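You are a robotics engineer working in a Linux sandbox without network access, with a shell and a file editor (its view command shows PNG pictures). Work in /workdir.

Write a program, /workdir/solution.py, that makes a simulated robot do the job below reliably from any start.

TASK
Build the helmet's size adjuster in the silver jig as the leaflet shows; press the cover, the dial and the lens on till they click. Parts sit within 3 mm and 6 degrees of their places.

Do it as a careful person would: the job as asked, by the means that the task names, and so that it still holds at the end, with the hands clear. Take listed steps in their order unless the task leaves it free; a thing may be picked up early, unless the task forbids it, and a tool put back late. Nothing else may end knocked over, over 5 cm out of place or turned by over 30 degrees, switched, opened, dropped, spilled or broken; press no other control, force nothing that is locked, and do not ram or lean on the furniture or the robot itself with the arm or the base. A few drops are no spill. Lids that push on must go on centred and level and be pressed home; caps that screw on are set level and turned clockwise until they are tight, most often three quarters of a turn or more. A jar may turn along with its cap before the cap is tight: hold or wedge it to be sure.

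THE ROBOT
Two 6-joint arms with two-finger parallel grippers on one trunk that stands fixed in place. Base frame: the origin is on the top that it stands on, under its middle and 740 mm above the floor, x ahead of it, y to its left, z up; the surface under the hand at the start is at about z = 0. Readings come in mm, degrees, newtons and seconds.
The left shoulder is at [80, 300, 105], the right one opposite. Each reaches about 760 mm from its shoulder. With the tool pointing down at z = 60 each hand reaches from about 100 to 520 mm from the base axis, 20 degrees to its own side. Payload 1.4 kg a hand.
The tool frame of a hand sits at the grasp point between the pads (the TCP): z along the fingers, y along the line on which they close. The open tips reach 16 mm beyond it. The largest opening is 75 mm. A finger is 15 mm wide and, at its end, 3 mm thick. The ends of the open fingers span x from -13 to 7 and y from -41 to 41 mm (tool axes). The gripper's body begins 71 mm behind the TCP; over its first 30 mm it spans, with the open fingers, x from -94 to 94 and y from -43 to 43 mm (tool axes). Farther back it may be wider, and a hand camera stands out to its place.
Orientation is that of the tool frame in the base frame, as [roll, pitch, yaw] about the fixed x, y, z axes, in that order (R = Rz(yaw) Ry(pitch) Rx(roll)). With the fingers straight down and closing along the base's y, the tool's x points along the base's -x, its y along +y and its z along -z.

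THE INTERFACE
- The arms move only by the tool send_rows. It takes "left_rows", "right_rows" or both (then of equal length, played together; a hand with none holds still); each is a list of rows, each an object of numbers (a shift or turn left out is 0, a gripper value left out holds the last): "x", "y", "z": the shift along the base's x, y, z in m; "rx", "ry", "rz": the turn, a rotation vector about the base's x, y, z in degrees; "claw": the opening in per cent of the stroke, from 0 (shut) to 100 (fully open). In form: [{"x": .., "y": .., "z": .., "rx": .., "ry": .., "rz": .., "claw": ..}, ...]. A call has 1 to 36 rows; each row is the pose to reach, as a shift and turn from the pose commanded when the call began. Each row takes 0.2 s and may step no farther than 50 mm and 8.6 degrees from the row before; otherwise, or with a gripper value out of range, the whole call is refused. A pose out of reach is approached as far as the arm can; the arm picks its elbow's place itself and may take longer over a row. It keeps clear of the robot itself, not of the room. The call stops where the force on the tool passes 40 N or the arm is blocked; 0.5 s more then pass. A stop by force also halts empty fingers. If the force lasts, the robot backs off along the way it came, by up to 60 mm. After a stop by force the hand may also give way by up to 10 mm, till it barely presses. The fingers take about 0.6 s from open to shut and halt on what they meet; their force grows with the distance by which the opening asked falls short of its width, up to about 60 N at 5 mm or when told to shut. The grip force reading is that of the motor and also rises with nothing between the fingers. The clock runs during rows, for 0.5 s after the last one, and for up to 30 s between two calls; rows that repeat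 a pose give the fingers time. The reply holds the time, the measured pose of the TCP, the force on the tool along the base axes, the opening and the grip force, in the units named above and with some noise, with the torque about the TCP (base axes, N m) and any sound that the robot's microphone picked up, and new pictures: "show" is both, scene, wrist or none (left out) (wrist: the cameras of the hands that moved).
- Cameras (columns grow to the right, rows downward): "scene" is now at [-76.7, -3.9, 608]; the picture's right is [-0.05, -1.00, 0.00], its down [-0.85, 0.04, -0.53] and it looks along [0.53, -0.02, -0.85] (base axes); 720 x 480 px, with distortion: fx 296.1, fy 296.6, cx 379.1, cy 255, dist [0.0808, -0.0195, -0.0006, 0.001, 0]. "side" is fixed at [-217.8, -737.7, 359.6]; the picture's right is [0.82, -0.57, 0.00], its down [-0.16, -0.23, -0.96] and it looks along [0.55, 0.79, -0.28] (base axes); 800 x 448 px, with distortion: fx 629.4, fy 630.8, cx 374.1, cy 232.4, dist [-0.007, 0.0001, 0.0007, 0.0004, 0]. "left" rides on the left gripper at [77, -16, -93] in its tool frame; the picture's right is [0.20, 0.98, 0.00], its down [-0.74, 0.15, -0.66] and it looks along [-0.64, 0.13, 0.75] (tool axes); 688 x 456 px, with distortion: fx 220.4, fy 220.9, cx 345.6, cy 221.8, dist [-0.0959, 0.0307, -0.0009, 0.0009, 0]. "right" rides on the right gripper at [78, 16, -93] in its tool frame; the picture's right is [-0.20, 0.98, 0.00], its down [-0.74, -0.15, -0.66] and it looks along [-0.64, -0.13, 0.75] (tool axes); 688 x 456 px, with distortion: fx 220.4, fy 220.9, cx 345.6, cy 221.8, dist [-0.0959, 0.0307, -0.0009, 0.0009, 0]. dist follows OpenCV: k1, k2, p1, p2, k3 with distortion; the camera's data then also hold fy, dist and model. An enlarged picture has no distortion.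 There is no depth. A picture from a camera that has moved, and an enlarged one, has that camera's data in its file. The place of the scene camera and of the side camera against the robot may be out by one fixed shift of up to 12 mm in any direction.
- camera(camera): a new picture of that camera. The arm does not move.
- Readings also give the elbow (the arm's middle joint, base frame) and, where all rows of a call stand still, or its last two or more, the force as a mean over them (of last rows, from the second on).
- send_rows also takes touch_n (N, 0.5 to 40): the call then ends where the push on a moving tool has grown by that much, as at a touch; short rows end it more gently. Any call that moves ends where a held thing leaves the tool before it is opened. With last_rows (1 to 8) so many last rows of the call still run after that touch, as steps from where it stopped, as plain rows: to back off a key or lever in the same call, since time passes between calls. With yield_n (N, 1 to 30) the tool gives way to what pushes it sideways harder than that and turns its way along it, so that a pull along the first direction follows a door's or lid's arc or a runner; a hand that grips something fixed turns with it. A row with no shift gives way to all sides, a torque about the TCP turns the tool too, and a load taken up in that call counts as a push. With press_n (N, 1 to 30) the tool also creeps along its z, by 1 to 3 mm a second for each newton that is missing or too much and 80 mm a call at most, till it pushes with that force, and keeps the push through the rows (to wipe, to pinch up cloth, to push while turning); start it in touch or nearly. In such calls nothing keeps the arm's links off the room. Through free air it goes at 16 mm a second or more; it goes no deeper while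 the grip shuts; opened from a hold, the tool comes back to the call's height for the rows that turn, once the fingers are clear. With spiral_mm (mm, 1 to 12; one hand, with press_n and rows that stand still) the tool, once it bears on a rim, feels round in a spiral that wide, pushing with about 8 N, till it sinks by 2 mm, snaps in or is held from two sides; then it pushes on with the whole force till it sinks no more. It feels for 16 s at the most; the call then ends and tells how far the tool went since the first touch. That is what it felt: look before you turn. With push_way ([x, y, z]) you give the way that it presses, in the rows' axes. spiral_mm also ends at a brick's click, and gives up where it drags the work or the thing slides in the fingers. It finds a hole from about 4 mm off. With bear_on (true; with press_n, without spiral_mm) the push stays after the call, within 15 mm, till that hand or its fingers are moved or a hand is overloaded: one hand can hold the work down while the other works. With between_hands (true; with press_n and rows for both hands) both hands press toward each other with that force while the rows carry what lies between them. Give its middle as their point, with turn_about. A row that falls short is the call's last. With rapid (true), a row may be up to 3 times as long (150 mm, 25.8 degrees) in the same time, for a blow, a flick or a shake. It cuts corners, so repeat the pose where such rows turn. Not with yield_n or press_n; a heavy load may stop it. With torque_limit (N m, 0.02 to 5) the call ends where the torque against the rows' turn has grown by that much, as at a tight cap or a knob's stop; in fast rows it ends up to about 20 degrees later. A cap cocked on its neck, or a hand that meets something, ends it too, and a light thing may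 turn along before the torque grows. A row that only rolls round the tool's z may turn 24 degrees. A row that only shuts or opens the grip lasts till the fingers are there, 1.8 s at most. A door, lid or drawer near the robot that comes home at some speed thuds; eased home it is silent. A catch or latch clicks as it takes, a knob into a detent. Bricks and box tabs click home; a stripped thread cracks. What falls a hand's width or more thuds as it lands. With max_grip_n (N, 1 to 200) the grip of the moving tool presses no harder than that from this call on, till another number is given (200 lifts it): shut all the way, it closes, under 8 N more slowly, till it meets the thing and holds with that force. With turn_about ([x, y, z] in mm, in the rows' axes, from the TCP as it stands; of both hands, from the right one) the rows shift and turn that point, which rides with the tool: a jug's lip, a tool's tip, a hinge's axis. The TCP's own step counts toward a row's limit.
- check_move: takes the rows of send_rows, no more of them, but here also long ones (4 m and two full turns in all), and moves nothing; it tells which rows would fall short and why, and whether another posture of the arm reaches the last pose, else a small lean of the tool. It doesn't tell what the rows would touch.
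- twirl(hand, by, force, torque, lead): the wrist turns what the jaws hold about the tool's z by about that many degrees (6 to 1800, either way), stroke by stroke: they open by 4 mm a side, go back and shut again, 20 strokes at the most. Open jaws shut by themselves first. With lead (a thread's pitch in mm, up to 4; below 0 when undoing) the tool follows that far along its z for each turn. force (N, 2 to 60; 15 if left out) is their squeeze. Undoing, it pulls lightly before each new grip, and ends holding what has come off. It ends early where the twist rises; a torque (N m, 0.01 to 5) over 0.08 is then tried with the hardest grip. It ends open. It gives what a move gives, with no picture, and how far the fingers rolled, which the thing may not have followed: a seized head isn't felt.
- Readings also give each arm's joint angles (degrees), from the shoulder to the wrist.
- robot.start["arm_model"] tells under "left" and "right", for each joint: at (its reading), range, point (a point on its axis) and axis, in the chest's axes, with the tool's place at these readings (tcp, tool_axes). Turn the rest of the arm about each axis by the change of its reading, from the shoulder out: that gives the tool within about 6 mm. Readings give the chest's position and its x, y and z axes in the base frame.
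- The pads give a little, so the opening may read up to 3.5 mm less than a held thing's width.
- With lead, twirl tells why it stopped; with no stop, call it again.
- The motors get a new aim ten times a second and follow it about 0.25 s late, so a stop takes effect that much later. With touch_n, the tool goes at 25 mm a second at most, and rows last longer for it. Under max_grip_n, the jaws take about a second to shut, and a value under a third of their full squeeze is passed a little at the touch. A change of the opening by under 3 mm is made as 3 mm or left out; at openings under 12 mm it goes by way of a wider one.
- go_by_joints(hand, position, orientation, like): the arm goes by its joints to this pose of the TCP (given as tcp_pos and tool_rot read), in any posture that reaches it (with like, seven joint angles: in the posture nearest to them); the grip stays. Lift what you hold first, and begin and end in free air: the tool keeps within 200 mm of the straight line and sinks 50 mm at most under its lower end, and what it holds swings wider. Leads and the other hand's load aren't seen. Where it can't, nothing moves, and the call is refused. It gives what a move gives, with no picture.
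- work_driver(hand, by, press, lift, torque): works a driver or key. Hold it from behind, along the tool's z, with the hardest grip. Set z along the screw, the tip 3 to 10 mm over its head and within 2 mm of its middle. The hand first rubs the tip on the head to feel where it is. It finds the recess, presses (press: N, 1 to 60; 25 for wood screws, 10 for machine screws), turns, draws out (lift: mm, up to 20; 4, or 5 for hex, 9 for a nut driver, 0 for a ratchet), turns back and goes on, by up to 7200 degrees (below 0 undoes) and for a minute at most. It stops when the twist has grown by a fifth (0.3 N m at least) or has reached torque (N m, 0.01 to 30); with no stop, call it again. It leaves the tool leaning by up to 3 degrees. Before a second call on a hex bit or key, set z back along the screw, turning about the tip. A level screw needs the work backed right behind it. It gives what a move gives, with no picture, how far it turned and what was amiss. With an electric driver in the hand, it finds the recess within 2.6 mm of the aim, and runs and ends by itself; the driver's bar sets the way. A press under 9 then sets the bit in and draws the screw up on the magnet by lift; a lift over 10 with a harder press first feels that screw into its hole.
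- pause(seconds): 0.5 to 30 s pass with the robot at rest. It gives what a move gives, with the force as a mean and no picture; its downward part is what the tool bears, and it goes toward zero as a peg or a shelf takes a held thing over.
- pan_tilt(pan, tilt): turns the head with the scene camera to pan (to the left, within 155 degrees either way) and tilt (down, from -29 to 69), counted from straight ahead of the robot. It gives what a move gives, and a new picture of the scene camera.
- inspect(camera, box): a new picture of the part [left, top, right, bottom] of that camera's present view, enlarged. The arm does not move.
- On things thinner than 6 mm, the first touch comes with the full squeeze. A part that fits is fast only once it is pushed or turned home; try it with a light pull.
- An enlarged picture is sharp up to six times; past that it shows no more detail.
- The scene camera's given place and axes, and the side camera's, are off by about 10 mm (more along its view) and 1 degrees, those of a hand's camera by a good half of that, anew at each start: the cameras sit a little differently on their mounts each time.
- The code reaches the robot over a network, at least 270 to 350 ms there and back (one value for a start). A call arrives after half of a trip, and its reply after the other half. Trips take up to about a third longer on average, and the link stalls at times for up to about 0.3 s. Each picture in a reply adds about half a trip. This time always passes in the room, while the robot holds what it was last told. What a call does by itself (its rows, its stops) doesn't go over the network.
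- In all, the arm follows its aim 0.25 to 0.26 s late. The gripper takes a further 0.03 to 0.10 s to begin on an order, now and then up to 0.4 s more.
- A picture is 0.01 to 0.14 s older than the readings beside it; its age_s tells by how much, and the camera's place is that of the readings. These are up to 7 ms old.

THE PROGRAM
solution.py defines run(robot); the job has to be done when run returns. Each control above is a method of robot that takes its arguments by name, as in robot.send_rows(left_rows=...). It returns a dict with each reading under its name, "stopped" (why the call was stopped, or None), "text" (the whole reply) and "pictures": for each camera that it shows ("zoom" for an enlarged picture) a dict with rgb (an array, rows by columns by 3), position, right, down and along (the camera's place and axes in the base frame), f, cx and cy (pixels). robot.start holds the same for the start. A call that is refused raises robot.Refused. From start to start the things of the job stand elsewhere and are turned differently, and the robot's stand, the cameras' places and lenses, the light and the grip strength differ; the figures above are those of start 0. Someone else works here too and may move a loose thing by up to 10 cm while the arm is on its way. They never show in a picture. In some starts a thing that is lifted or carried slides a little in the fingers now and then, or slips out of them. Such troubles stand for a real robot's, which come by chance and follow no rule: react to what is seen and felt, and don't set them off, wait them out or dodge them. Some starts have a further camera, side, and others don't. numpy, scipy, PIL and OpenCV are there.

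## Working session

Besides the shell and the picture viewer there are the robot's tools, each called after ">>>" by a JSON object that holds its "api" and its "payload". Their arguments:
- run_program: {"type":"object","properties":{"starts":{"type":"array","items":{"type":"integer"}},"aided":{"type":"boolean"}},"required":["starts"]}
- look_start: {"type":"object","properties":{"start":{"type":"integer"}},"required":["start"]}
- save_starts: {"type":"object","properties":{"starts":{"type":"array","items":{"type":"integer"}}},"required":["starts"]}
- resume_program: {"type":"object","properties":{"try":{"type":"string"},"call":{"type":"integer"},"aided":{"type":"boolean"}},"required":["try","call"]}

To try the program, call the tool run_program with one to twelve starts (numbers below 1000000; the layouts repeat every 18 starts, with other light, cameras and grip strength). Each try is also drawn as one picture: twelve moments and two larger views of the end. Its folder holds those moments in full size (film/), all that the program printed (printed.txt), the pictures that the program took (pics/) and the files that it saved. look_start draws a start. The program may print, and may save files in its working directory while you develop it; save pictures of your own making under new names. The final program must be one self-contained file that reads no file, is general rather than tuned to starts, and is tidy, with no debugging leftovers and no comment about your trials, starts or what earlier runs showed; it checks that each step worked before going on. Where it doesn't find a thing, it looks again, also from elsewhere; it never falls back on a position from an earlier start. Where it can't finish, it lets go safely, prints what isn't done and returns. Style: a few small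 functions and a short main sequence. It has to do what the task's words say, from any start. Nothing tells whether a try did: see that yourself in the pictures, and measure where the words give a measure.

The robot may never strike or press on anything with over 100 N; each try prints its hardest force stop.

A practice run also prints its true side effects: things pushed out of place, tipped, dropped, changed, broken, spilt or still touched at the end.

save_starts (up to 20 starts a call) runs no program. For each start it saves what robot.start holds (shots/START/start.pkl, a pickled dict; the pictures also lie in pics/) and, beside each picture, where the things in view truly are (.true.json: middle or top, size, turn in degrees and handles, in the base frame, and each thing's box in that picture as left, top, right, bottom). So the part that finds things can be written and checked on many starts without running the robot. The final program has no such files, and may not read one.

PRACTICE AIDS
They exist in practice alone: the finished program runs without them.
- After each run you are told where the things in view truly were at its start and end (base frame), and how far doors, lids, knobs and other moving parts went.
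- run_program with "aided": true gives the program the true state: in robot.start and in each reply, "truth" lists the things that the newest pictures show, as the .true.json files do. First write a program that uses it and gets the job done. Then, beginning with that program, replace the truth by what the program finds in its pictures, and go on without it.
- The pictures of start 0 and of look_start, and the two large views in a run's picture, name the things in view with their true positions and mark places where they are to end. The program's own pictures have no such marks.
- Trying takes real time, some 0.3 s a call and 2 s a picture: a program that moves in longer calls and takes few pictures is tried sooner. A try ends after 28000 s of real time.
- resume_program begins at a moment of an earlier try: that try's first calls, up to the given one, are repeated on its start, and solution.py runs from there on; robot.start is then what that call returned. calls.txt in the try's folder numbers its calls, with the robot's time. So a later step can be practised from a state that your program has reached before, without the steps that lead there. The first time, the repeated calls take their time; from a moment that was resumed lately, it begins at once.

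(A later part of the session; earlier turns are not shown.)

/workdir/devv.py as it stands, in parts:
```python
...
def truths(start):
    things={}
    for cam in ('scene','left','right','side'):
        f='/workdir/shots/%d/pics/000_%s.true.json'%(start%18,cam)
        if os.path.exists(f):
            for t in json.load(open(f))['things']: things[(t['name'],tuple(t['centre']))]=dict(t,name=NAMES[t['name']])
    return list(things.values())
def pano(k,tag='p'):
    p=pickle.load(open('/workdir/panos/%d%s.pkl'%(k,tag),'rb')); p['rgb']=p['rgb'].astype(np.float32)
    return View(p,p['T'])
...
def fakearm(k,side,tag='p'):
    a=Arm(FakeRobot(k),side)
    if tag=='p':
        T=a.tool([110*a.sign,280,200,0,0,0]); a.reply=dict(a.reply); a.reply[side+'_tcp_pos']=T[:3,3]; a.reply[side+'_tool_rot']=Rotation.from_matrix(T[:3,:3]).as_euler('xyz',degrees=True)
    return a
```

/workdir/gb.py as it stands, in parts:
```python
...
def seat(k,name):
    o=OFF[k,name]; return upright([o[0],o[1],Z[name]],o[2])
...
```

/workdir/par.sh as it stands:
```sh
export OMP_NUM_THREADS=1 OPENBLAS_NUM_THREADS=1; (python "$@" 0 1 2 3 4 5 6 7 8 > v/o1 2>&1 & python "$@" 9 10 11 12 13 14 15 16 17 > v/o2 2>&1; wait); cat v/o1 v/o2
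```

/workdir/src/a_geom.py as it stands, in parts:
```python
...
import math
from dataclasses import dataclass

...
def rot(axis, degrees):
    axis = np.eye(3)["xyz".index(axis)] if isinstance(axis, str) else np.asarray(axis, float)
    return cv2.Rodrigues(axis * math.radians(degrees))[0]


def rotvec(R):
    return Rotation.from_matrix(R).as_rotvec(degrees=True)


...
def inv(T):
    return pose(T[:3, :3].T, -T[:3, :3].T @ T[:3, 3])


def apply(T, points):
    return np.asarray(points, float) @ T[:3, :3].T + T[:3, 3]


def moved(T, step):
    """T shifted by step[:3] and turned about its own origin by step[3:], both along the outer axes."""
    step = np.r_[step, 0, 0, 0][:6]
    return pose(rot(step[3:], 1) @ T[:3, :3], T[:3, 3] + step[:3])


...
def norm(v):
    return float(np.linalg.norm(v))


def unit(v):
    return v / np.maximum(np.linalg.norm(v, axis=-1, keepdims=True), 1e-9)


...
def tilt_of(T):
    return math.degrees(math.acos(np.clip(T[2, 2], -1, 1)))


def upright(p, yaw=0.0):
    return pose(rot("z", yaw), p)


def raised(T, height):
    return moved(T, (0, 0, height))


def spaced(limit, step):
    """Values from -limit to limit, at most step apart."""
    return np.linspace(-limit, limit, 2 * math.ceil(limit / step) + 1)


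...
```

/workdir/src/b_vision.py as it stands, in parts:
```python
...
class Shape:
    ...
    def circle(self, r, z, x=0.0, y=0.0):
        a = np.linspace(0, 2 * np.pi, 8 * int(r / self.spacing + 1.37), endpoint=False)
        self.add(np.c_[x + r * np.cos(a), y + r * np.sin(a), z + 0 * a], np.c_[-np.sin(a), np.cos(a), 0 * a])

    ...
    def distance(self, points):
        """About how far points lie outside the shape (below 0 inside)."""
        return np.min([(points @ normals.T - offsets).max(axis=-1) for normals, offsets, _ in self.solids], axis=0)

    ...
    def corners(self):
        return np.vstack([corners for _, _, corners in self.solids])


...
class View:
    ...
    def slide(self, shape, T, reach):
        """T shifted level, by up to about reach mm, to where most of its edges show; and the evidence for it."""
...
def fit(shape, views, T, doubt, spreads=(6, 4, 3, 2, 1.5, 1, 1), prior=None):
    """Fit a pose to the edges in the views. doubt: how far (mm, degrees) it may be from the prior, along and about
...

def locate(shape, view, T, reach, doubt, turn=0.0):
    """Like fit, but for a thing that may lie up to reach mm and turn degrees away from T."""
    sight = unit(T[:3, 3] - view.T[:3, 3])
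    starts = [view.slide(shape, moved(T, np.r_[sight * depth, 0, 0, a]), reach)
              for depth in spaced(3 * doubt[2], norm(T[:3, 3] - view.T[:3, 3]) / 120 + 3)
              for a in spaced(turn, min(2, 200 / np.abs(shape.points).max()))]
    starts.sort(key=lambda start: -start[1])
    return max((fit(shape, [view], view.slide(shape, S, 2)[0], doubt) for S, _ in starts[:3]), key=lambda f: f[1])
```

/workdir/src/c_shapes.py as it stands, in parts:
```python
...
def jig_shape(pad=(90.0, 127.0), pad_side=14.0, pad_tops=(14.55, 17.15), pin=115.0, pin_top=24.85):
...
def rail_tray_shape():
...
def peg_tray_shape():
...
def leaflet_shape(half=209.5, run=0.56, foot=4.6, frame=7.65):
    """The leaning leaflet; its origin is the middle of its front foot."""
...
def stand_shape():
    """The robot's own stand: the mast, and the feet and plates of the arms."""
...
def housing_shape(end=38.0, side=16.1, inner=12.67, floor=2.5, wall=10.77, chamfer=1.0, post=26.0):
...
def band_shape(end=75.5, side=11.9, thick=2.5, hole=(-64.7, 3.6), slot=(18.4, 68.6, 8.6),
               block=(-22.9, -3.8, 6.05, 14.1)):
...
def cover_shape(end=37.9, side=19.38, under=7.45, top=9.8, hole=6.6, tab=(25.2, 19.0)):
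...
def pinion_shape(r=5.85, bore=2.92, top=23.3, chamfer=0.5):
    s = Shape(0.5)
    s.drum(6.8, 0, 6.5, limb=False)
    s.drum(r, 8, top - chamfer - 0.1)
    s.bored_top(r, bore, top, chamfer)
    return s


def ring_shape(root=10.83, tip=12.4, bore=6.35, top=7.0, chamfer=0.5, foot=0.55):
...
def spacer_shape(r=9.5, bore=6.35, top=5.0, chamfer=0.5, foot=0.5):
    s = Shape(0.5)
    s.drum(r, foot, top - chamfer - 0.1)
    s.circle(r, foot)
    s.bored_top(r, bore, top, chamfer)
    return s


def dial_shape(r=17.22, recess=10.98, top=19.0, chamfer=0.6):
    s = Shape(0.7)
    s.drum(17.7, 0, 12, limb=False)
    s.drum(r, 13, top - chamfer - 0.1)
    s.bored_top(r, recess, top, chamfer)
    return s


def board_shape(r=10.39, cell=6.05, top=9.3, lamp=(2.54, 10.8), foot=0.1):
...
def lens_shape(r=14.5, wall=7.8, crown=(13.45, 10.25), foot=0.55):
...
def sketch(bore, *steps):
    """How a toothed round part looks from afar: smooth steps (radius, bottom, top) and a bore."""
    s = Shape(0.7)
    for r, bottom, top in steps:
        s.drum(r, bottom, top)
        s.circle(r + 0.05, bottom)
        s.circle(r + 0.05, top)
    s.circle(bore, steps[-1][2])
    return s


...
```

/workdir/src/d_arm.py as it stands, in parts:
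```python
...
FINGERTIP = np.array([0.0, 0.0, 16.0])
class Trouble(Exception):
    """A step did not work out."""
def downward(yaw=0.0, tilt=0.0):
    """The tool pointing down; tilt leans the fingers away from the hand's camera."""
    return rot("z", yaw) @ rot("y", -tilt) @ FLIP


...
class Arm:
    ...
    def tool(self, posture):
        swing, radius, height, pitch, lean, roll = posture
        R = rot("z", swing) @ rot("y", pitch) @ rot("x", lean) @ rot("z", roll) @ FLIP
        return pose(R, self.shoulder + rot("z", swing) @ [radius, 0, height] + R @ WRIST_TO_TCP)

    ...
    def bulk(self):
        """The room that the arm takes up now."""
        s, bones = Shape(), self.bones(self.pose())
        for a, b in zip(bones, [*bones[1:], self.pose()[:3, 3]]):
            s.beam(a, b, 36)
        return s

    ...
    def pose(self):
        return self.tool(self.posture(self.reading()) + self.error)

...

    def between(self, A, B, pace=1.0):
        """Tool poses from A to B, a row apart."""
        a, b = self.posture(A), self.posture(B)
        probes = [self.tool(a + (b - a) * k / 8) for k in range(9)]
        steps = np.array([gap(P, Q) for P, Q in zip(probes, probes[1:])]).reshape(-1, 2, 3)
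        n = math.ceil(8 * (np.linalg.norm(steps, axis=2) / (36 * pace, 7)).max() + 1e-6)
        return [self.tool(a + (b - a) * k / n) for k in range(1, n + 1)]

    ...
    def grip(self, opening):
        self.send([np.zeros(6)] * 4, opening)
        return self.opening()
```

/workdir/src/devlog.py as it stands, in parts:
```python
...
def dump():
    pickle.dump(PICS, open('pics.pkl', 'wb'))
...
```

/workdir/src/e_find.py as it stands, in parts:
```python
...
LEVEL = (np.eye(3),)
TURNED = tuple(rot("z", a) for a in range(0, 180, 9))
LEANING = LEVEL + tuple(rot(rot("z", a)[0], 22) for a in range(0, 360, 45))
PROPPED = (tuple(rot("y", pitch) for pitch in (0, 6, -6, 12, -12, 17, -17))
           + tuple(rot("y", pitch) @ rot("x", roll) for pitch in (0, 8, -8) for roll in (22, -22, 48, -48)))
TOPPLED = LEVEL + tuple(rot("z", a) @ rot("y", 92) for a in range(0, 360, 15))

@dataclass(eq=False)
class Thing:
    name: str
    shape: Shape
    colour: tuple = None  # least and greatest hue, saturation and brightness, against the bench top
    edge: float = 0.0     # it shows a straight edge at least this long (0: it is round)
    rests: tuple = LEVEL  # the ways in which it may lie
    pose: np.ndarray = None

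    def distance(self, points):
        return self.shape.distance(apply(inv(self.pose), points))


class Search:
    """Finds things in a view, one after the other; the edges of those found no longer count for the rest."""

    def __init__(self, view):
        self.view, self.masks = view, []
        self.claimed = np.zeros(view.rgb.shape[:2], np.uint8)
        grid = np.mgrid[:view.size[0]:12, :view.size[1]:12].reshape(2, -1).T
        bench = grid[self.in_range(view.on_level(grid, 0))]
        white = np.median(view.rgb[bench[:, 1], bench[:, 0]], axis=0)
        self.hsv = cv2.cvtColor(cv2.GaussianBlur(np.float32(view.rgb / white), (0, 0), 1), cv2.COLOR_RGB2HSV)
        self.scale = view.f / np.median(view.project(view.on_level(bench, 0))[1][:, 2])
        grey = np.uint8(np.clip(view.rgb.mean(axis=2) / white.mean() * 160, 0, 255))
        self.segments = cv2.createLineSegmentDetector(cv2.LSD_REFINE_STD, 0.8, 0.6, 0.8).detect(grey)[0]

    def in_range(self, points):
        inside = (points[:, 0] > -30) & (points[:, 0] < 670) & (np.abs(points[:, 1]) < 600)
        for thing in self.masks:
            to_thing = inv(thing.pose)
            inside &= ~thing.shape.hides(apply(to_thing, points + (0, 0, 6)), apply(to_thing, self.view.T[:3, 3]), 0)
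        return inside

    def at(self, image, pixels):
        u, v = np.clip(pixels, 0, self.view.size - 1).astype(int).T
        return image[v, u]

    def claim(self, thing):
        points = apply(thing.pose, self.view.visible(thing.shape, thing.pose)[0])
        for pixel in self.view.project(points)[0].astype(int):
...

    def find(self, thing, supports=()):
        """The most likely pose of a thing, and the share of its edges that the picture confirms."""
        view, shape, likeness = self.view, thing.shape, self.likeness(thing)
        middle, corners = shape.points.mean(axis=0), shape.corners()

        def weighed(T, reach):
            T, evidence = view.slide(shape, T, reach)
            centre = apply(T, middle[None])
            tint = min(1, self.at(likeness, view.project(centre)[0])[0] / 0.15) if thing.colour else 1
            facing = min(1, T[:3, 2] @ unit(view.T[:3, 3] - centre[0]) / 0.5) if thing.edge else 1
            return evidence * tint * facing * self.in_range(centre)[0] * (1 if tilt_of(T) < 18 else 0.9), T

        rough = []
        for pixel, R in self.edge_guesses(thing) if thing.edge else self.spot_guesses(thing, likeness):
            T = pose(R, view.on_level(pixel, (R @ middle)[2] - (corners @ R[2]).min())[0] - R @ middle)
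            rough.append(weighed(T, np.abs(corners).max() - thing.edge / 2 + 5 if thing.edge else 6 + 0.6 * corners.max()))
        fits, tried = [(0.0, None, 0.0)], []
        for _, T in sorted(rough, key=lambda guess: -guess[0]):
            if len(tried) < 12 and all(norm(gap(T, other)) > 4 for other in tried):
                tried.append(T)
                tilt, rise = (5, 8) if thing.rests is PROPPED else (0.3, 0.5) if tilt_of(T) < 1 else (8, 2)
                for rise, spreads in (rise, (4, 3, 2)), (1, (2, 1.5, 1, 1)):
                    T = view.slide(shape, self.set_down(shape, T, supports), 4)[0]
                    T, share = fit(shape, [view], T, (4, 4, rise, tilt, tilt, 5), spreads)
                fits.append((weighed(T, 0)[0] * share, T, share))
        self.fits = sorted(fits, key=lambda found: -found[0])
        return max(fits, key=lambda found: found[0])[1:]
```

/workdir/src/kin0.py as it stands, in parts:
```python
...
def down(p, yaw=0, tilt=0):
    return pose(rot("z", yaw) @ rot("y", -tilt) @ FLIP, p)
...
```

```bash
cd /workdir
grep -E "^==|ready|down|press|spiral|open |result" runs/007_start12/printed.txt | sed 's/  */ /g' | cut -c1-230 | sed "s/'Motion done.'//; s/open [0-9.]* \[/[/" | awk 'NR<=95' | cut -c1-190
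```

```text
== housing left 0
 shut False tip [451.44 61.92 5.83] F [-0.5, 0.1, 0.0] []
 ready off [ 0.12 -0.19 8.47 -0.17 -0.75 0.24] F [-0.4, -0.7, -0.7] []
 down 3 off [-0.45 0.1 4.8 -0.16 -0.05 0.24] F [0.1, 0.2, 1.2] []
 down -1 off [ 0.78 -0.43 2.29 -0.27 -0.15 -0.16] F [0.5, -0.5, 0.5] []
 press off [ 0.52 -0.23 -0.21 -0.27 -0.25 -0.16] F [1.6, -3.1, 6.3] []
 open off [ 0.08 0.05 0.79 -0.06 -0.15 -0.16] F [-0.6, -0.1, -0.1] []
result [-0.03 0.67 0.78 0.24 -0.32 -0.22] 0.89 0.65
== bandL left -16
 shut True tip [291.48 311.18 0.52] F [1.1, 1.2, 5.7] []
 ready off [-0.18 -0.21 13.75 -0.02 0.74 -0.1 ] F [0.8, -0.4, -0.8] []
 down 7 off [-1.18 0.08 9.15 -0.03 0.45 -0.13] F [1.1, 0.2, 0.4] []
 down 1 off [ 0.28 -0.58 3.1 -0.26 -0.41 0.3 ] F [0.2, -0.6, 1.1] []
 down -1 off [ 0.25 -0.16 0.88 -0.16 -0.13 -0.08] F [-0.8, 0.3, 1.9] []
 press off [ 0.25 -0.35 0.48 -0.16 -0.13 -0.08] F [-1.7, -0.3, 6.3] []
 open off [ 0.3 -0.45 0.98 -0.16 -0.22 -0.05] F [-0.2, 0.5, -0.2] []
result [-0.54 0.68 0.22 0.23 1.36 -0.16] 0.56 0.79
== bandR right 0
 shut True tip [240.21 -41.89 2.02] F [-0.3, 0.1, 2.1] []
 ready off [-0.41 -0.18 10.68 -0.05 0.7 0.31] F [-0.6, -0.5, -0.2] []
 down 4 off [-1.07 0.22 4.22 -0.14 0.29 -0.09] F [0.9, 0.5, -0.1] []
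 down -1 off [ 0.31 0.86 0.05 0.4 -0.27 -0.12] F [1.3, 1.1, 0.9] []
 press off [ 0.63 0.4 -0.52 0.22 -0.59 -0.22] F [3.5, 3.7, 6.3] []
 open off [-0.13 0.18 -2.52 0.11 -0.4 -0.21] F [0.9, -0.4, 1.6] []
result [ 1.74 -1.22 1.87 1.1 2.13 -0.06] 0.5 0.48
== pinion right 0
 shut True tip [ 226.71 -239.56 8.85] F [-0.4, -0.3, 0.2] []
 ready off [-0.27 -0.24 25.59 -0.16 0.19 -0.12] F [0.3, 0.2, 0.3] []
 down 20 off [ 0.64 0.22 23.18 0. -0.05 -0.11] F [0.1, 1.2, 0.7] []
 down 14 off [ 0.14 0.92 14.37 0.23 -0.03 -0.12] F [-0.4, -0.1, 0.9] []
 down 8 off [-0.19 1.28 8.37 0.34 -0.19 0.08] F [1.4, 2.6, 1.1] []
 down 2 off [-0.05 0.6 1.89 0.13 0.15 0.28] F [0.3, 0.9, 0.4] []
 down -1 off [ 0.06 0.77 1.48 0.29 -0.1 0.18] F [2.7, 2.6, 3.4] []
 press off [ 0.3 0.55 0.77 0.49 -0.21 0.18] F [0.1, 1.5, 5.7] []
 open off [ 2.87 0.85 -0.25 0.58 -0.87 0.2 ] F [0.1, 0.0, 4.5] []
result [-0.84 1.07 1.28 0.19 1.26 0.06] 0.49 0.75
== cover left 32
 shut False tip [592.57 263.79 12.77] F [-0.4, 0.0, 0.8] []
 ready off [-0.28 0.16 17.44 -0.05 0.14 0.01] F [1.1, 0.2, 0.3] []
 down 12 off [-0.1 -0.37 15.02 -0.16 -0.02 -0.08] F [1.6, -1.3, 0.8] []
 down 6 off [-0.3 0.32 8.08 -0.36 -0.27 0.08] F [-0.4, -0.5, 0.4] []
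 down 0 off [ 0.12 -0.42 2.34 -0.05 -0.28 0.06] F [-0.9, 0.7, 1.9] []
 press off [ 0.49 -1.28 1.84 -0.24 -0.36 0.12] F [0.9, 1.3, 7.0] []
 press 15 off [ 0.74 -1.74 0.54 -0.84 -0.17 0.24] F [-0.3, 4.0, 12.2] []
 press 25 off [ 0.45 -1.45 -1.43 -1.94 -0.13 0.48] F [-2.6, 10.0, 22.0] ['heard: snap']
 press 30 off [-0.16 -1.47 -6.34 -2.63 -0.03 0.75] F [-4.6, 12.0, 28.2] []
 open off [ 0.98 -2.67 -8.75 -3.14 0.97 0.73] F [0.7, 1.3, 0.7] ['stops so far: 1, the hardest at 40 N', 'stopped in row 1 (left hand): the force on the tool passed its limit at 40 N (the re
result [ 0.53 -2.45 -0.32 -0.44 0.11 0.26] 0.57 0.9
== ring right 0
 shut True tip [ 401.48 -272.4 14.57] F [-0.8, -0.1, 1.1] ['stops so far: 1, the hardest at 40 N']
 ready off [-0.14 -0.22 15.89 -0.05 -0.07 -0.26] F [-0.2, -0.4, 0.6] ['stops so far: 1, the hardest at 40 N']
 down 10 off [-0.06 -0.09 13.1 -0.05 -0.05 0.14] F [0.1, -0.3, 1.1] ['stops so far: 1, the hardest at 40 N']
 down 4 off [-0.23 1.05 12.24 1. -0.15 0.19] F [0.4, 0.5, 5.5] ['stops so far: 1, the hardest at 40 N']
 press off [-0.19 1.19 1.24 0.8 0.32 0.21] F [0.5, 1.6, 5.9] ['stops so far: 1, the hardest at 40 N']
 open off [ 0.24 1.58 0.34 1.09 -0.09 0.29] F [0.8, 0.6, 3.1] ['stops so far: 1, the hardest at 40 N']
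result [-0.13 -0.8 0.28 -1.06 1.24 -0.04] 0.61 0.64
== spacer right 0
 shut True tip [ 401.11 -333.43 13.21] F [1.4, 0.0, 0.5] ['stops so far: 1, the hardest at 40 N']
 ready off [ 0.04 0.16 8.26 -0.01 0.23 0.1 ] F [-0.2, -0.3, 0.3] ['stops so far: 1, the hardest at 40 N']
 down 2 off [-0.53 -0.01 2.76 0.04 0.15 0.1 ] F [0.4, -0.2, 0.1] ['stops so far: 1, the hardest at 40 N']
 down -1 off [ 0.21 0.08 2.16 0.1 0.06 -0.3 ] F [0.9, 0.9, 3.7] ['stops so far: 1, the hardest at 40 N']
 press off [ 0.01 0.19 1.77 0.46 -0.3 -0.31] F [0.1, 1.0, 5.6] ['stops so far: 1, the hardest at 40 N']
 open off [ 2.26 2.92 1.99 0.97 -1.05 -0.22] F [1.0, -0.1, 5.7] ['stops so far: 1, the hardest at 40 N']
result [-0.15 -0.24 1. 0.19 1.3 0.01] 0.7 0.64
== dial right 0
 shut True tip [ 296.84 -333.48 7.53] F [0.0, 1.0, 0.3] ['stops so far: 1, the hardest at 40 N']
 ready off [-0.26 -0.05 15.33 -0.02 0.9 -0.03] F [-0.2, -0.1, -0.6] ['stops so far: 1, the hardest at 40 N']
 down 9 off [ 1.22 0.6 9.25 0.21 0.21 -0.11] F [0.2, 2.6, 0.8] ['stops so far: 1, the hardest at 40 N']
 down 3 off [ 0.64 0.44 4.01 0.06 -0.13 -0.09] F [2.9, 2.0, 1.3] ['stops so far: 1, the hardest at 40 N']
 down -1 off [ 0.85 0.66 3.08 0.37 -0.4 -0.08] F [1.5, 0.9, 3.2] ['stops so far: 1, the hardest at 40 N']
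 press off [ 1.49 0.63 2.07 0.57 -0.51 -0.08] F [2.4, 2.4, 8.2] ['stops so far: 1, the hardest at 40 N']
 press 15 off [ 0.22 1.58 0.59 1.57 -1.28 0.02] F [0.6, 0.8, 10.8] ['heard: snap', 'stops so far: 1, the hardest at 40 N']
 press 25 off [ 0.08 2.02 -0.64 2.6 -1.67 0.19] F [-0.7, -2.5, 20.7] ['stops so far: 1, the hardest at 40 N']
 press 30 off [-0.5 2.37 -2.13 3.18 -1.64 0.06] F [-1.6, -5.5, 28.5] ['stops so far: 1, the hardest at 40 N']
 open off [-2.78 1.04 -5.05 2.7 -0.75 0.14] F [2.9, 0.8, 4.1] ['stops so far: 2, the hardest at 40 N', 'stopped in row 1 (right hand): the force on the tool passed its limit at 40 N (the rea
result [-0.25 1.05 2.79 0.33 0.79 -0.02] 0.63 0.71
== board right 0
 shut True tip [ 350.52 -369.02 4.83] F [1.2, -0.5, 2.6] ['stops so far: 2, the hardest at 40 N']
 ready off [ 0.83 0.5 6.95 1.02 -0.75 -0.09] F [-0.4, -0.8, 12.1] ['stops so far: 2, the hardest at 40 N']
 down 0 off [ 0.56 0.92 6.45 1.04 -0.24 0.1 ] F [-1.0, -2.3, 14.0] ['stops so far: 2, the hardest at 40 N']
 press off [ 0.87 0.66 6.94 0.87 0.01 -0. ] F [-3.1, -2.4, 8.4] ['stops so far: 2, the hardest at 40 N']
 spiral off [-0.69 2.9 3.33 1.13 1.07 0.78] F [-0.7, -3.1, 11.7] ['the right tool went since the first touch: [-0.6, 1.7, -3.5]', 'stops so far: 2, the hardest at 40 N']
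 open off [-1.68 1.5 2.53 0.78 1.56 0.79] F [-0.9, -2.1, 10.1] ['stops so far: 2, the hardest at 40 N']
result [ 0.26 0.83 1.5 1.66 -0.28 0.01] 0.6 0.79
== lens right 0
 shut True tip [ 473.42 -324.48 1.12] F [0.3, -0.4, 0.0] ['stops so far: 2, the hardest at 40 N']
 ready off [ 0.19 0.05 9.18 0.17 -0.33 -0.06] F [0.8, 0.4, 1.0] ['stops so far: 2, the hardest at 40 N']
 down 3 off [ 0.92 -0.19 3.78 0.06 -0.16 -0.05] F [-2.0, -1.0, -0.3] ['stops so far: 2, the hardest at 40 N']
 down -1 off [-0.1 -0.31 0.97 0. -0.08 -0.05] F [1.6, 0.4, 3.2] ['stops so far: 2, the hardest at 40 N']
 press off [-0.03 0.25 0.47 0.39 -0.29 0.13] F [2.1, 0.2, 6.5] ['stops so far: 2, the hardest at 40 N']
 press 15 off [-0.75 1.11 -0.68 1.33 -0.24 0.19] F [1.6, -0.7, 12.5] ['stops so far: 2, the hardest at 40 N']
 press 25 off [-1. 1.42 -2.02 3.26 -0.72 0.07] F [-1.8, -3.0, 19.2] ['stops so far: 2, the hardest at 40 N']
 press 30 off [-1.49 1.47 -4.44 3.9 -0.75 0.13] F [-2.6, -6.9, 26.7] ['heard: snap', 'stops so far: 2, the hardest at 40 N']
 open off [ 2.18 4.62 -4.11 4.63 -1.45 0.15] F [-1.3, -6.7, 24.9] ['stops so far: 2, the hardest at 40 N']
result [-0.31 0.48 1.39 -1.43 -1.27 -0.04] 0.6 0.65
```

```bash
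cd /workdir && python - <<'E'
s=open('src/c_shapes.py').read()
s=s.replace('''    s.circle(bore, steps[-1][2])
''','''    for z in steps[0][1], steps[-1][2]:
        s.circle(bore, z)
''')
open('src/c_shapes.py','w').write(s)

s=open('src/b_vision.py').read()
old=s[s.index('def locate('):]
new='''def locate(shape, view, T, reach, doubt, turn=0.0, leans=((0, 0, 0),)):
    """Like fit, but for a thing that may lie up to reach mm and turn degrees away from T, and lean in other ways."""
    sight, middle = T[:3, 3] - view.T[:3, 3], shape.points.mean(axis=0)
    starts = [view.slide(shape, moved(T @ pose(R, middle - R @ middle), unit(sight) * depth), reach)
              for depth in spaced(2 * doubt[2], norm(sight) / 120 + 3) for lean in leans
              for a in spaced(turn, min(3, 200 / np.abs(shape.points).max())) for R in [rot(lean, 1) @ rot("z", a)]]
    starts.sort(key=lambda start: -start[1])
    return max((fit(shape, [view], view.slide(shape, S, 2)[0], doubt) for S, _ in starts[:4]), key=lambda f: f[1])
'''
s=s.replace(old,new)
open('src/b_vision.py','w').write(s)

s=open('src/a_geom.py').read()
s=s.replace('''def spaced(''','''def backed(T, distance):
    """A tool pose drawn back along its fingers."""
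    return moved(T, -distance * T[:3, 2])


def spaced(''').replace('from dataclasses import dataclass','from dataclasses import dataclass, field')
open('src/a_geom.py','w').write(s)

s=open('src/e_find.py').read()
s=s.replace('''    def __init__(self, view):
        self.view, self.masks = view, []
''','''    def __init__(self, view, masks):
        self.view, self.masks = view, masks
''')
s=s.replace('''    def find(self, thing, supports=()):
        """The most likely pose of a thing, and the share of its edges that the picture confirms."""''','''    def find(self, thing, supports):
        """The most likely pose of a thing, or None if the picture doesn't show it clearly."""''')
s=s.replace('''                fits.append((weighed(T, 0)[0] * share, T, share))
        self.fits = sorted(fits, key=lambda found: -found[0])
        return max(fits, key=lambda found: found[0])[1:]
''','''                if share > 0.45 and self.in_range(apply(T, corners)).mean() > 0.8:
                    fits.append((weighed(T, 0)[0] * share, T))
        self.fits = sorted(fits, key=lambda found: -found[0])  #DEV
        return max(fits, key=lambda found: found[0])[1]
''').replace("fits, tried = [(0.0, None, 0.0)], []","fits, tried = [(0.05 * corners.max() ** 0.5 * 16, None)], []")
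s=s.replace("[(0.05 * corners.max() ** 0.5 * 16, None)]","[(0.75 * math.sqrt(corners.max()), None)]")
s+='''

@dataclass(eq=False)
class Part(Thing):
    detail: Shape = None     # its shape for close looks
    seat: np.ndarray = None  # its place in the jig
    turns: tuple = (0,)      # the turns that leave it looking the same
    grip: tuple = None       # where the fingertips take it (x, z), and its width there
    entry: float = 0.0       # this high above its seat it begins to go in
    push: tuple = None       # for pressing it till it clicks: the fingers' opening, and the level that they bear on
    fitted: bool = False
    failures: list = field(default_factory=list)


def fixtures():
    return [Thing("robot", stand_shape(), pose=np.eye(4)),
            Thing("leaflet", leaflet_shape(), edge=150),
            Thing("jig", jig_shape(), edge=100),
            Thing("rail tray", rail_tray_shape(), (200, 228, 0.11, 0.3, 0.3, 0.85), edge=60),
            Thing("peg tray", peg_tray_shape(), (200, 228, 0.11, 0.3, 0.2, 0.85), edge=60)]


def parts():
    """The parts, in the leaflet's order."""
    def part(name, detail, colour, seat, turns, grip, entry, rests=LEVEL, shape=None, **more):
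        return Part(name, shape or detail, colour, rests=rests, detail=detail, seat=upright(seat[:3], seat[3]),
                    turns=turns, grip=grip, entry=entry, **more)

    any_way = tuple(range(0, 360, 15))
    return [
        part("housing", housing_shape(), (0, 360, 0, 0.15, 0, 0.56), (0, 0, 12, 0), (0, 180), (0, 3, 32.2), 6, TURNED),
        part("left band", band_shape(), None, (-50.4, 0, 14.7, 0), (0,), (-13.4, 6, 12.1), 10.2, PROPPED, edge=40),
        part("right band", band_shape(), None, (50.4, 0, 17.3, 180), (0,), (-13.4, 6, 12.1), 7.6, PROPPED, edge=40),
        part("pinion", pinion_shape(), None, (0, 0, 14.5, 0), any_way, (0, 11, 11.7), 23.5, TOPPLED,
             sketch(3, (6.5, 0, 7), (5.7, 7, 23.2))),
        part("cover", cover_shape(), (190, 210, 0.22, 1, 0.4, 2), (0, 0, 15.9, 0), (0, 180), (0, 3.5, 38.8), 14.5, TURNED,
             push=(21, 9.8)),
        part("ratchet ring", ring_shape(), (14, 35, 0.35, 1, 0.4, 2), (0, 0, 25.85, 0), any_way, (0, 1.8, 24.4), 12, LEANING,
             sketch(6.6, (11.6, 0.5, 6.8))),
        part("spacer", spacer_shape(), (33, 52, 0.35, 1, 0.3, 1.5), (0, 0, 32.85, 0), any_way, (0, 1, 19), 5, LEANING),
        part("dial", dial_shape(), (262, 292, 0.14, 1, 0.3, 2), (0, 0, 26.9, 0), any_way, (0, 7, 36), 11, push=(0, 15)),
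        part("lamp board", board_shape(), (115, 155, 0.13, 1, 0.3, 2), (0, 0, 41.8, 0), any_way, (0, 5, 20.8), 4.2),
        part("lens", lens_shape(), (345, 372, 0.4, 1, 0.4, 2), (0, 0, 45.9, 0), any_way, (0, 2.5, 29), 6.7, push=(0, 12))]
'''
open('src/e_find.py','w').write(s)
E
cat > src/f_plan.py <<'E'


# ---------------------------------------------------------------- choosing grasps, places and routes

GAP = 11.0       # the open fingers are this much wider than a part
REGRASP = 30.0   # the cost of setting a part down to take it anew; costs are about degrees of tilt


@functools.cache
def hand_points(shut, opening):
    """Points on the fingers, all along their stroke, and on the gripper's body; and the room that each needs."""
    profile = [(5.6, 16), (0, 16), (-5.2, 16), (-10.7, 10.4), (-16, 4.8), (-27, -7), (-38, -20), (-50, -32),
               (5.6, 8), (5.6, 0), (5.6, -10), (5.6, -30), (5.6, -52), (-8, 3), (-14, -10)]
    fingers = [(x, k * y, z) for x, z in profile for k in (-1, 1)
               for y in np.linspace(shut / 2 + 1, opening / 2 + np.interp(-z, (-16, 10.7, 53), (2.8, 7.6, 25.2)), 3)]
    body = list(itertools.product((-94, -47, 0, 47, 94), (-43, 0, 43), (-71, -105)))
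    return np.array(fingers + body), np.r_[np.zeros(len(fingers)), np.full(len(body), 8.0)]


def grasp_of(part, yaw, tilt):
    """The tool's pose in the frame of a part."""
    R, lift = downward(yaw, tilt), 5.5 * abs(math.sin(math.radians(tilt)))
    x, z, _ = part.grip
    return pose(R, (x, 0, z + lift) - R @ FINGERTIP)


def lean_of(T):
    """How far a tool pose leans from pointing straight down."""
    return 180 - tilt_of(T)


def strain(arm, T, *others):
    """How awkward a tool pose is for an arm, which also has to reach the other poses."""
    slack = min(map(arm.slack, (T, *others)))
    if slack < 2.5:
        return math.inf
    _, radius, _, _, _, roll = arm.posture(T)
    return max(0, 10 - slack) + 0.02 * abs(roll) + 0.02 * abs(radius - 300)


class Planner:
    def __init__(self, arms, things):
        self.arms, self.things = arms, things

    def others(self, part, loose=False):
        return [thing for thing in self.things if thing is not part and thing.pose is not None
                and (not loose or isinstance(thing, Part) and not thing.fitted)]

    def room(self, arm, T, part, opening, load=()):
        """How near the arm and a load (points, tool frame) come to anything but the part, and to what."""
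        points, margins = hand_points(part.grip[2] if part else 0, opening)
        bones = arm.bones(T)
        limbs = np.linspace(bones[1:-1], bones[2:], 4).reshape(-1, 3)
        points = np.vstack([apply(T, np.vstack([points, *load])) + (0, 0, 3), limbs])
        margins = np.r_[margins, np.zeros(len(points) - len(margins) - len(limbs)), np.full(len(limbs), 50)]
        gaps = [((thing.distance(points) - margins).min(), thing) for thing in self.others(part)]
        return min(gaps + [((points[:, 2] - margins).min(), None)], key=lambda item: item[0])

    def crowding(self, arm, T, part):
        """The cost of a tight fit for the open hand, and the loose part to be moved first, if there is one."""
        room, thing = self.room(arm, T, part, part.grip[2] + GAP)
        return 7 * max(0, 4 - room), thing if room < 0.5 and thing in self.others(part, loose=True) else None

    def in_the_way(self, part, T, margin):
        """A loose part that comes within margin of this one, if this were at T or above it."""
        points = np.vstack([apply(raised(T, height), part.shape.points[::4]) for height in (0, 6, 12)])
        return next((thing for thing in self.others(part, loose=True) if thing.distance(points).min() < margin), None)

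    def seating(self, arm, part, hold, jig):
        """Cost and pose for putting a part, held in this way, into the jig; and the part in the way of the hand."""
        goals = [jig @ part.seat @ upright((0, 0, 0), turn) for turn in part.turns]
        lean = lean_of(goals[0] @ inv(hold))
        costs = [(strain(arm, T, raised(T, part.entry + 22)), goal) for goal in goals for T in [goal @ inv(hold)]]
        cost, goal = min(costs, key=lambda item: item[0])
        if lean > 21 or cost == math.inf:
            return math.inf, None, None
        crowding, blocker = self.crowding(arm, goal @ inv(hold), part)
        return cost + lean + crowding, goal, blocker

    def grasps(self, part, jig=None):
        """Every arm and kind of grasp for a part, with the cost of what follows the pick."""
        tilts = (0, 8, -8, 16, -16, 24, -24, 32, 40) if tilt_of(part.pose) < 70 else (52, -52)
        for arm, yaw, tilt in itertools.product(self.arms, (0,) if len(part.turns) > 1 else (0, 180), tilts):
            grasp = grasp_of(part, yaw, tilt)
            cost, _, blocker = (math.inf, None, None) if jig is None else self.seating(arm, part, inv(grasp), jig)
            yield (arm, grasp, cost, blocker) if cost < REGRASP + abs(tilt) else (arm, grasp, REGRASP + abs(tilt), None)

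    def picks(self, part, place, grasps):
        """The ways to take a part that lies at a place, from the cheapest on."""
        found = []
        for (arm, grasp, later, blocker), turn in itertools.product(grasps, part.turns):
            grasp = upright((0, 0, 0), turn) @ grasp
            T = place @ grasp
            cost = later + 0.3 * lean_of(T) + strain(arm, T, backed(T, 40), raised(T, 22))
            cost += sum(25 for other, R in part.failures if other is arm and norm(rotvec(R.T @ T[:3, :3])) < 20)
            if cost < math.inf:
                found.append((cost, arm, grasp, blocker))
        return sorted(found, key=lambda item: item[0])

    def pick(self, part, jig=None):
        """The best arm and grasp for a part, and the part that has to be moved first, if any."""
        best = math.inf, None, None, None
        for cost, arm, grasp, blocker in self.picks(part, part.pose, list(self.grasps(part, jig))):
            if cost >= best[0]:
                break
            crowding, neighbour = self.crowding(arm, part.pose @ grasp, part)
            best = min(best, (cost + crowding, arm, grasp, neighbour or blocker), key=lambda item: item[0])
        if best[1] is None:
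            raise Trouble(f"the {part.name} is out of reach")
        self.cost = best[0]  #DEV
        return best[1:]

    def spot(self, arm, part, hold, jig):
        """A free place on the bench for a part held in this way, from which it can well be taken to the jig."""
        grasps = [grasp for grasp in self.grasps(part, jig, 0) if grasp[2] < REGRASP]
        excess = max(0, lean_of(inv(hold)) - 38)
        lean = rot(unit(np.cross(inv(hold)[:3, 2], (0, 0, -1))), min(excess, 20))
        here, outline, options = arm.pose()[:2, 3], part.shape.points[::5], []
        for x, y in itertools.product(range(130, 470, 30), range(-420, 421, 30)):
            if min(thing.distance(np.array([(x, y, 2.0)])).min() for thing in self.others(part)) > 32:
                for yaw in range(0, 360, 20):
                    goal = upright((x, y, 0), yaw) @ pose(lean, (0, 0, -(outline @ lean[2]).min()))
                    cost = strain(arm, goal @ inv(hold), raised(goal @ inv(hold), 40))
                    options.append((cost + 0.02 * norm(here - (x, y)) + 0.02 * norm(jig[:2, 3] - (x, y)), yaw, goal))
        best, onward = (math.inf, None), {}
        for cost, yaw, goal in sorted(options, key=lambda item: item[0]):
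            if cost >= best[0]:
                break
            key = (*goal[:2, 3], yaw if len(part.turns) < 3 else 0)
            if key not in onward:
                picks = self.picks(part, upright((*goal[:2, 3], 0), yaw), grasps)
                points = apply(goal, outline) + (0, 0, 1)
                room = min(thing.distance(points).min() for thing in self.others(part))
                onward[key] = (picks[0][0] if picks else 60) + 0.5 * max(0, 35 - room) + 10 * max(0, 15 - room)
            if cost + onward[key] < best[0]:
                cost += onward[key] + self.crowding(arm, raised(goal @ inv(hold), 2), part)[0]
                best = min(best, (cost, goal), key=lambda item: item[0])
        if best[1] is None:
            raise Trouble(f"there is no free place for the {part.name}")
        return best[1]

    def route(self, arm, goal, part=None, hold=None):
        """Tool poses up, across and down to the goal, as low as is safe."""
        load = [] if hold is None else [apply(hold, part.shape.points[::12])]
        start, best = arm.pose(), (-math.inf, None)
        for drawn_in, height in itertools.product((math.inf, 300, 220), (55, 80, 105, 135)):
            ends = [arm.lifted(T, height, drawn_in) for T in (start, goal)]
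            ways = [arm.lifted(start, height), *ends, arm.lifted(goal, height)]
            across = [T for A, B in zip(ways, ways[1:]) for T in arm.between(A, B)]
            room = min([self.room(arm, T, part if load else None, 50, load)[0] if arm.slack(T) > 0 else -50
                        for T in across], default=math.inf)
            if room > best[0]:
                best = room, arm.between(start, ways[0], 0.6) + across + arm.between(ways[-1], goal, 0.6)
            if room > 22:
                break
        self.route_room = best[0]  #DEV
        return best[1]
E
python - <<'E'
s=open('/workdir/src/f_plan.py').read()
s=s.replace('''    def grasps(self, part, jig=None):''','''    def grasps(self, part, jig, toppled=False):''').replace("if tilt_of(part.pose) < 70 else (52, -52)","if not toppled else (52, -52)")
s=s.replace("list(self.grasps(part, jig))","list(self.grasps(part, jig, tilt_of(part.pose) > 70))").replace("self.grasps(part, jig, 0)","self.grasps(part, jig)")
open('/workdir/src/f_plan.py','w').write(s)
s=open('/workdir/src/d_arm.py').read()
s=s.replace('''    def between(self''','''    def lifted(self, T, height, radius=math.inf):
        """T raised to at least this height, and drawn in to this radius, or as far as the arm's reach asks for."""
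        posture = self.posture(raised(T, max(0, height - T[2, 3])))
        posture[1] = min(posture[1], radius)
        while self.slack(self.tool(posture)) < 2 and posture[1] > 250:
            posture[1] -= 5
        return self.tool(posture)

    def between(self''')
s=s.replace('''        n = math.ceil(8 * (np.linalg.norm(steps, axis=2) / (36 * pace, 7)).max() + 1e-6)''','''        n = math.ceil(8 * (np.linalg.norm(steps, axis=2) / (40 * pace, 7.5)).max() - 1e-4)''')
open('/workdir/src/d_arm.py','w').write(s)
E
cat > t4.py <<'E'
# offline survey -> worlds/k.pkl
from devv import *
os.makedirs('worlds',exist_ok=True)
for k in map(int,sys.argv[1:]):
    F,P=fixtures(),parts(); out=[str(k)]; t0=time.time()
    for tag in 'ps':
        v=pano(k,tag); T,sh=locate(F[0].shape,v,np.eye(4),50,(12,12,15,.7,.7,1),2); v.T=inv(T)@v.T
        arms=[Thing('arm',fakearm(k,sd,tag).bulk(),pose=np.eye(4)) for sd in ('left','right')]
        S=Search(v,[F[0]]+arms); sup=[]
        for th in F+sorted(P,key=lambda p:(p.colour is None)):
            if th.pose is None:
                th.pose=S.find(th,sup if isinstance(th,Part) else [])
                if th.pose is None: out.append('%s NONE(%s)'%(th.name,tag)); continue
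                tt=[t for t in truths(k) if t['name']==th.name.split()[-1] and t['name']!='leaflet']
                if tt:
                    c=apply(th.pose,(th.shape.corners().min(0)+th.shape.corners().max(0))/2)
                    t=min(tt,key=lambda t:norm(c-t['centre'])); e=norm((c-t['centre'])[:2]); dz=c[2]-t['centre'][2]; dt=tilt_of(th.pose)-t['tilt']
                    if e>5 or abs(dz)>3 or abs(dt)>4 or tag=='s': out.append('%s %.0f [e%.0f z%.0f t%.0f/%d]'%(th.name,S.fits[0][0],e,dz,tilt_of(th.pose),t['tilt']))
            S.claim(th)
            if th.name=='leaflet': S.masks.append(th)
            elif th.name in ('jig','rail tray','peg tray','cover','housing'): sup.append(th)
        if all(t.pose is not None for t in F+P): break
    pickle.dump({t.name:t.pose for t in F+P},open('worlds/%d.pkl'%k,'wb')); print(*out,'%.0fs'%(time.time()-t0),flush=True)
E
bash par.sh t4.py
```

```text
0 leaflet NONE(p) leaflet NONE(s) 20s
1 leaflet NONE(p) leaflet NONE(s) 20s
2 leaflet NONE(p) cover NONE(p) spacer 8 [e2 z-3 t5/0] right band 12 [e433 z-2 t5/0] leaflet NONE(s) cover NONE(s) 20s
3 leaflet NONE(p) ratchet ring 22 [e2 z-1 t4/0] spacer 7 [e1 z-4 t3/0] pinion 14 [e307 z-21 t119/0] leaflet NONE(s) 22s
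4 right band NONE(p) right band NONE(s) 18s
5 leaflet NONE(p) left band 27 [e3 z6 t1/0] right band 12 [e352 z-10 t8/0] pinion 15 [e253 z-4 t127/0] leaflet NONE(s) 19s
6 housing NONE(p) cover NONE(p) ratchet ring 30 [e1 z-1 t4/0] dial NONE(p) lamp board NONE(p) lens 7 [e366 z-1 t0/0] left band 13 [e298 z-2 t9/11] right band 13 [e186 z10 t24/11] housing NONE(s) cover NONE(s) dial NONE(s) lamp board NONE(s) 22s
7 leaflet NONE(p) pinion 12 [e294 z-12 t128/0] leaflet NONE(s) 20s
8 leaflet NONE(p) spacer 5 [e387 z-13 t11/0] pinion 15 [e544 z-7 t127/0] leaflet NONE(s) 18s
9 leaflet NONE(p) pinion 13 [e394 z-5 t132/0] leaflet NONE(s) 20s
10 15s
11 left band 28 [e4 z8 t3/0] pinion NONE(p) pinion NONE(s) 18s
12 leaflet NONE(p) left band 25 [e4 z8 t3/0] right band 24 [e5 z5 t2/0] pinion 13 [e384 z-10 t117/0] leaflet NONE(s) 20s
13 dial NONE(p) dial NONE(s) 16s
14 leaflet NONE(p) spacer 4 [e417 z-13 t7/0] pinion 14 [e231 z-1 t126/0] leaflet NONE(s) 20s
15 leaflet NONE(p) right band 11 [e285 z-4 t6/17] leaflet NONE(s) 18s
16 leaflet NONE(p) ratchet ring 25 [e2 z-1 t4/0] spacer 9 [e1 z-4 t1/0] right band 14 [e7 z9 t8/0] pinion 13 [e480 z-10 t121/0] leaflet NONE(s) 23s
17 leaflet NONE(p) pinion 14 [e316 z-22 t118/0] leaflet NONE(s) 22s
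```

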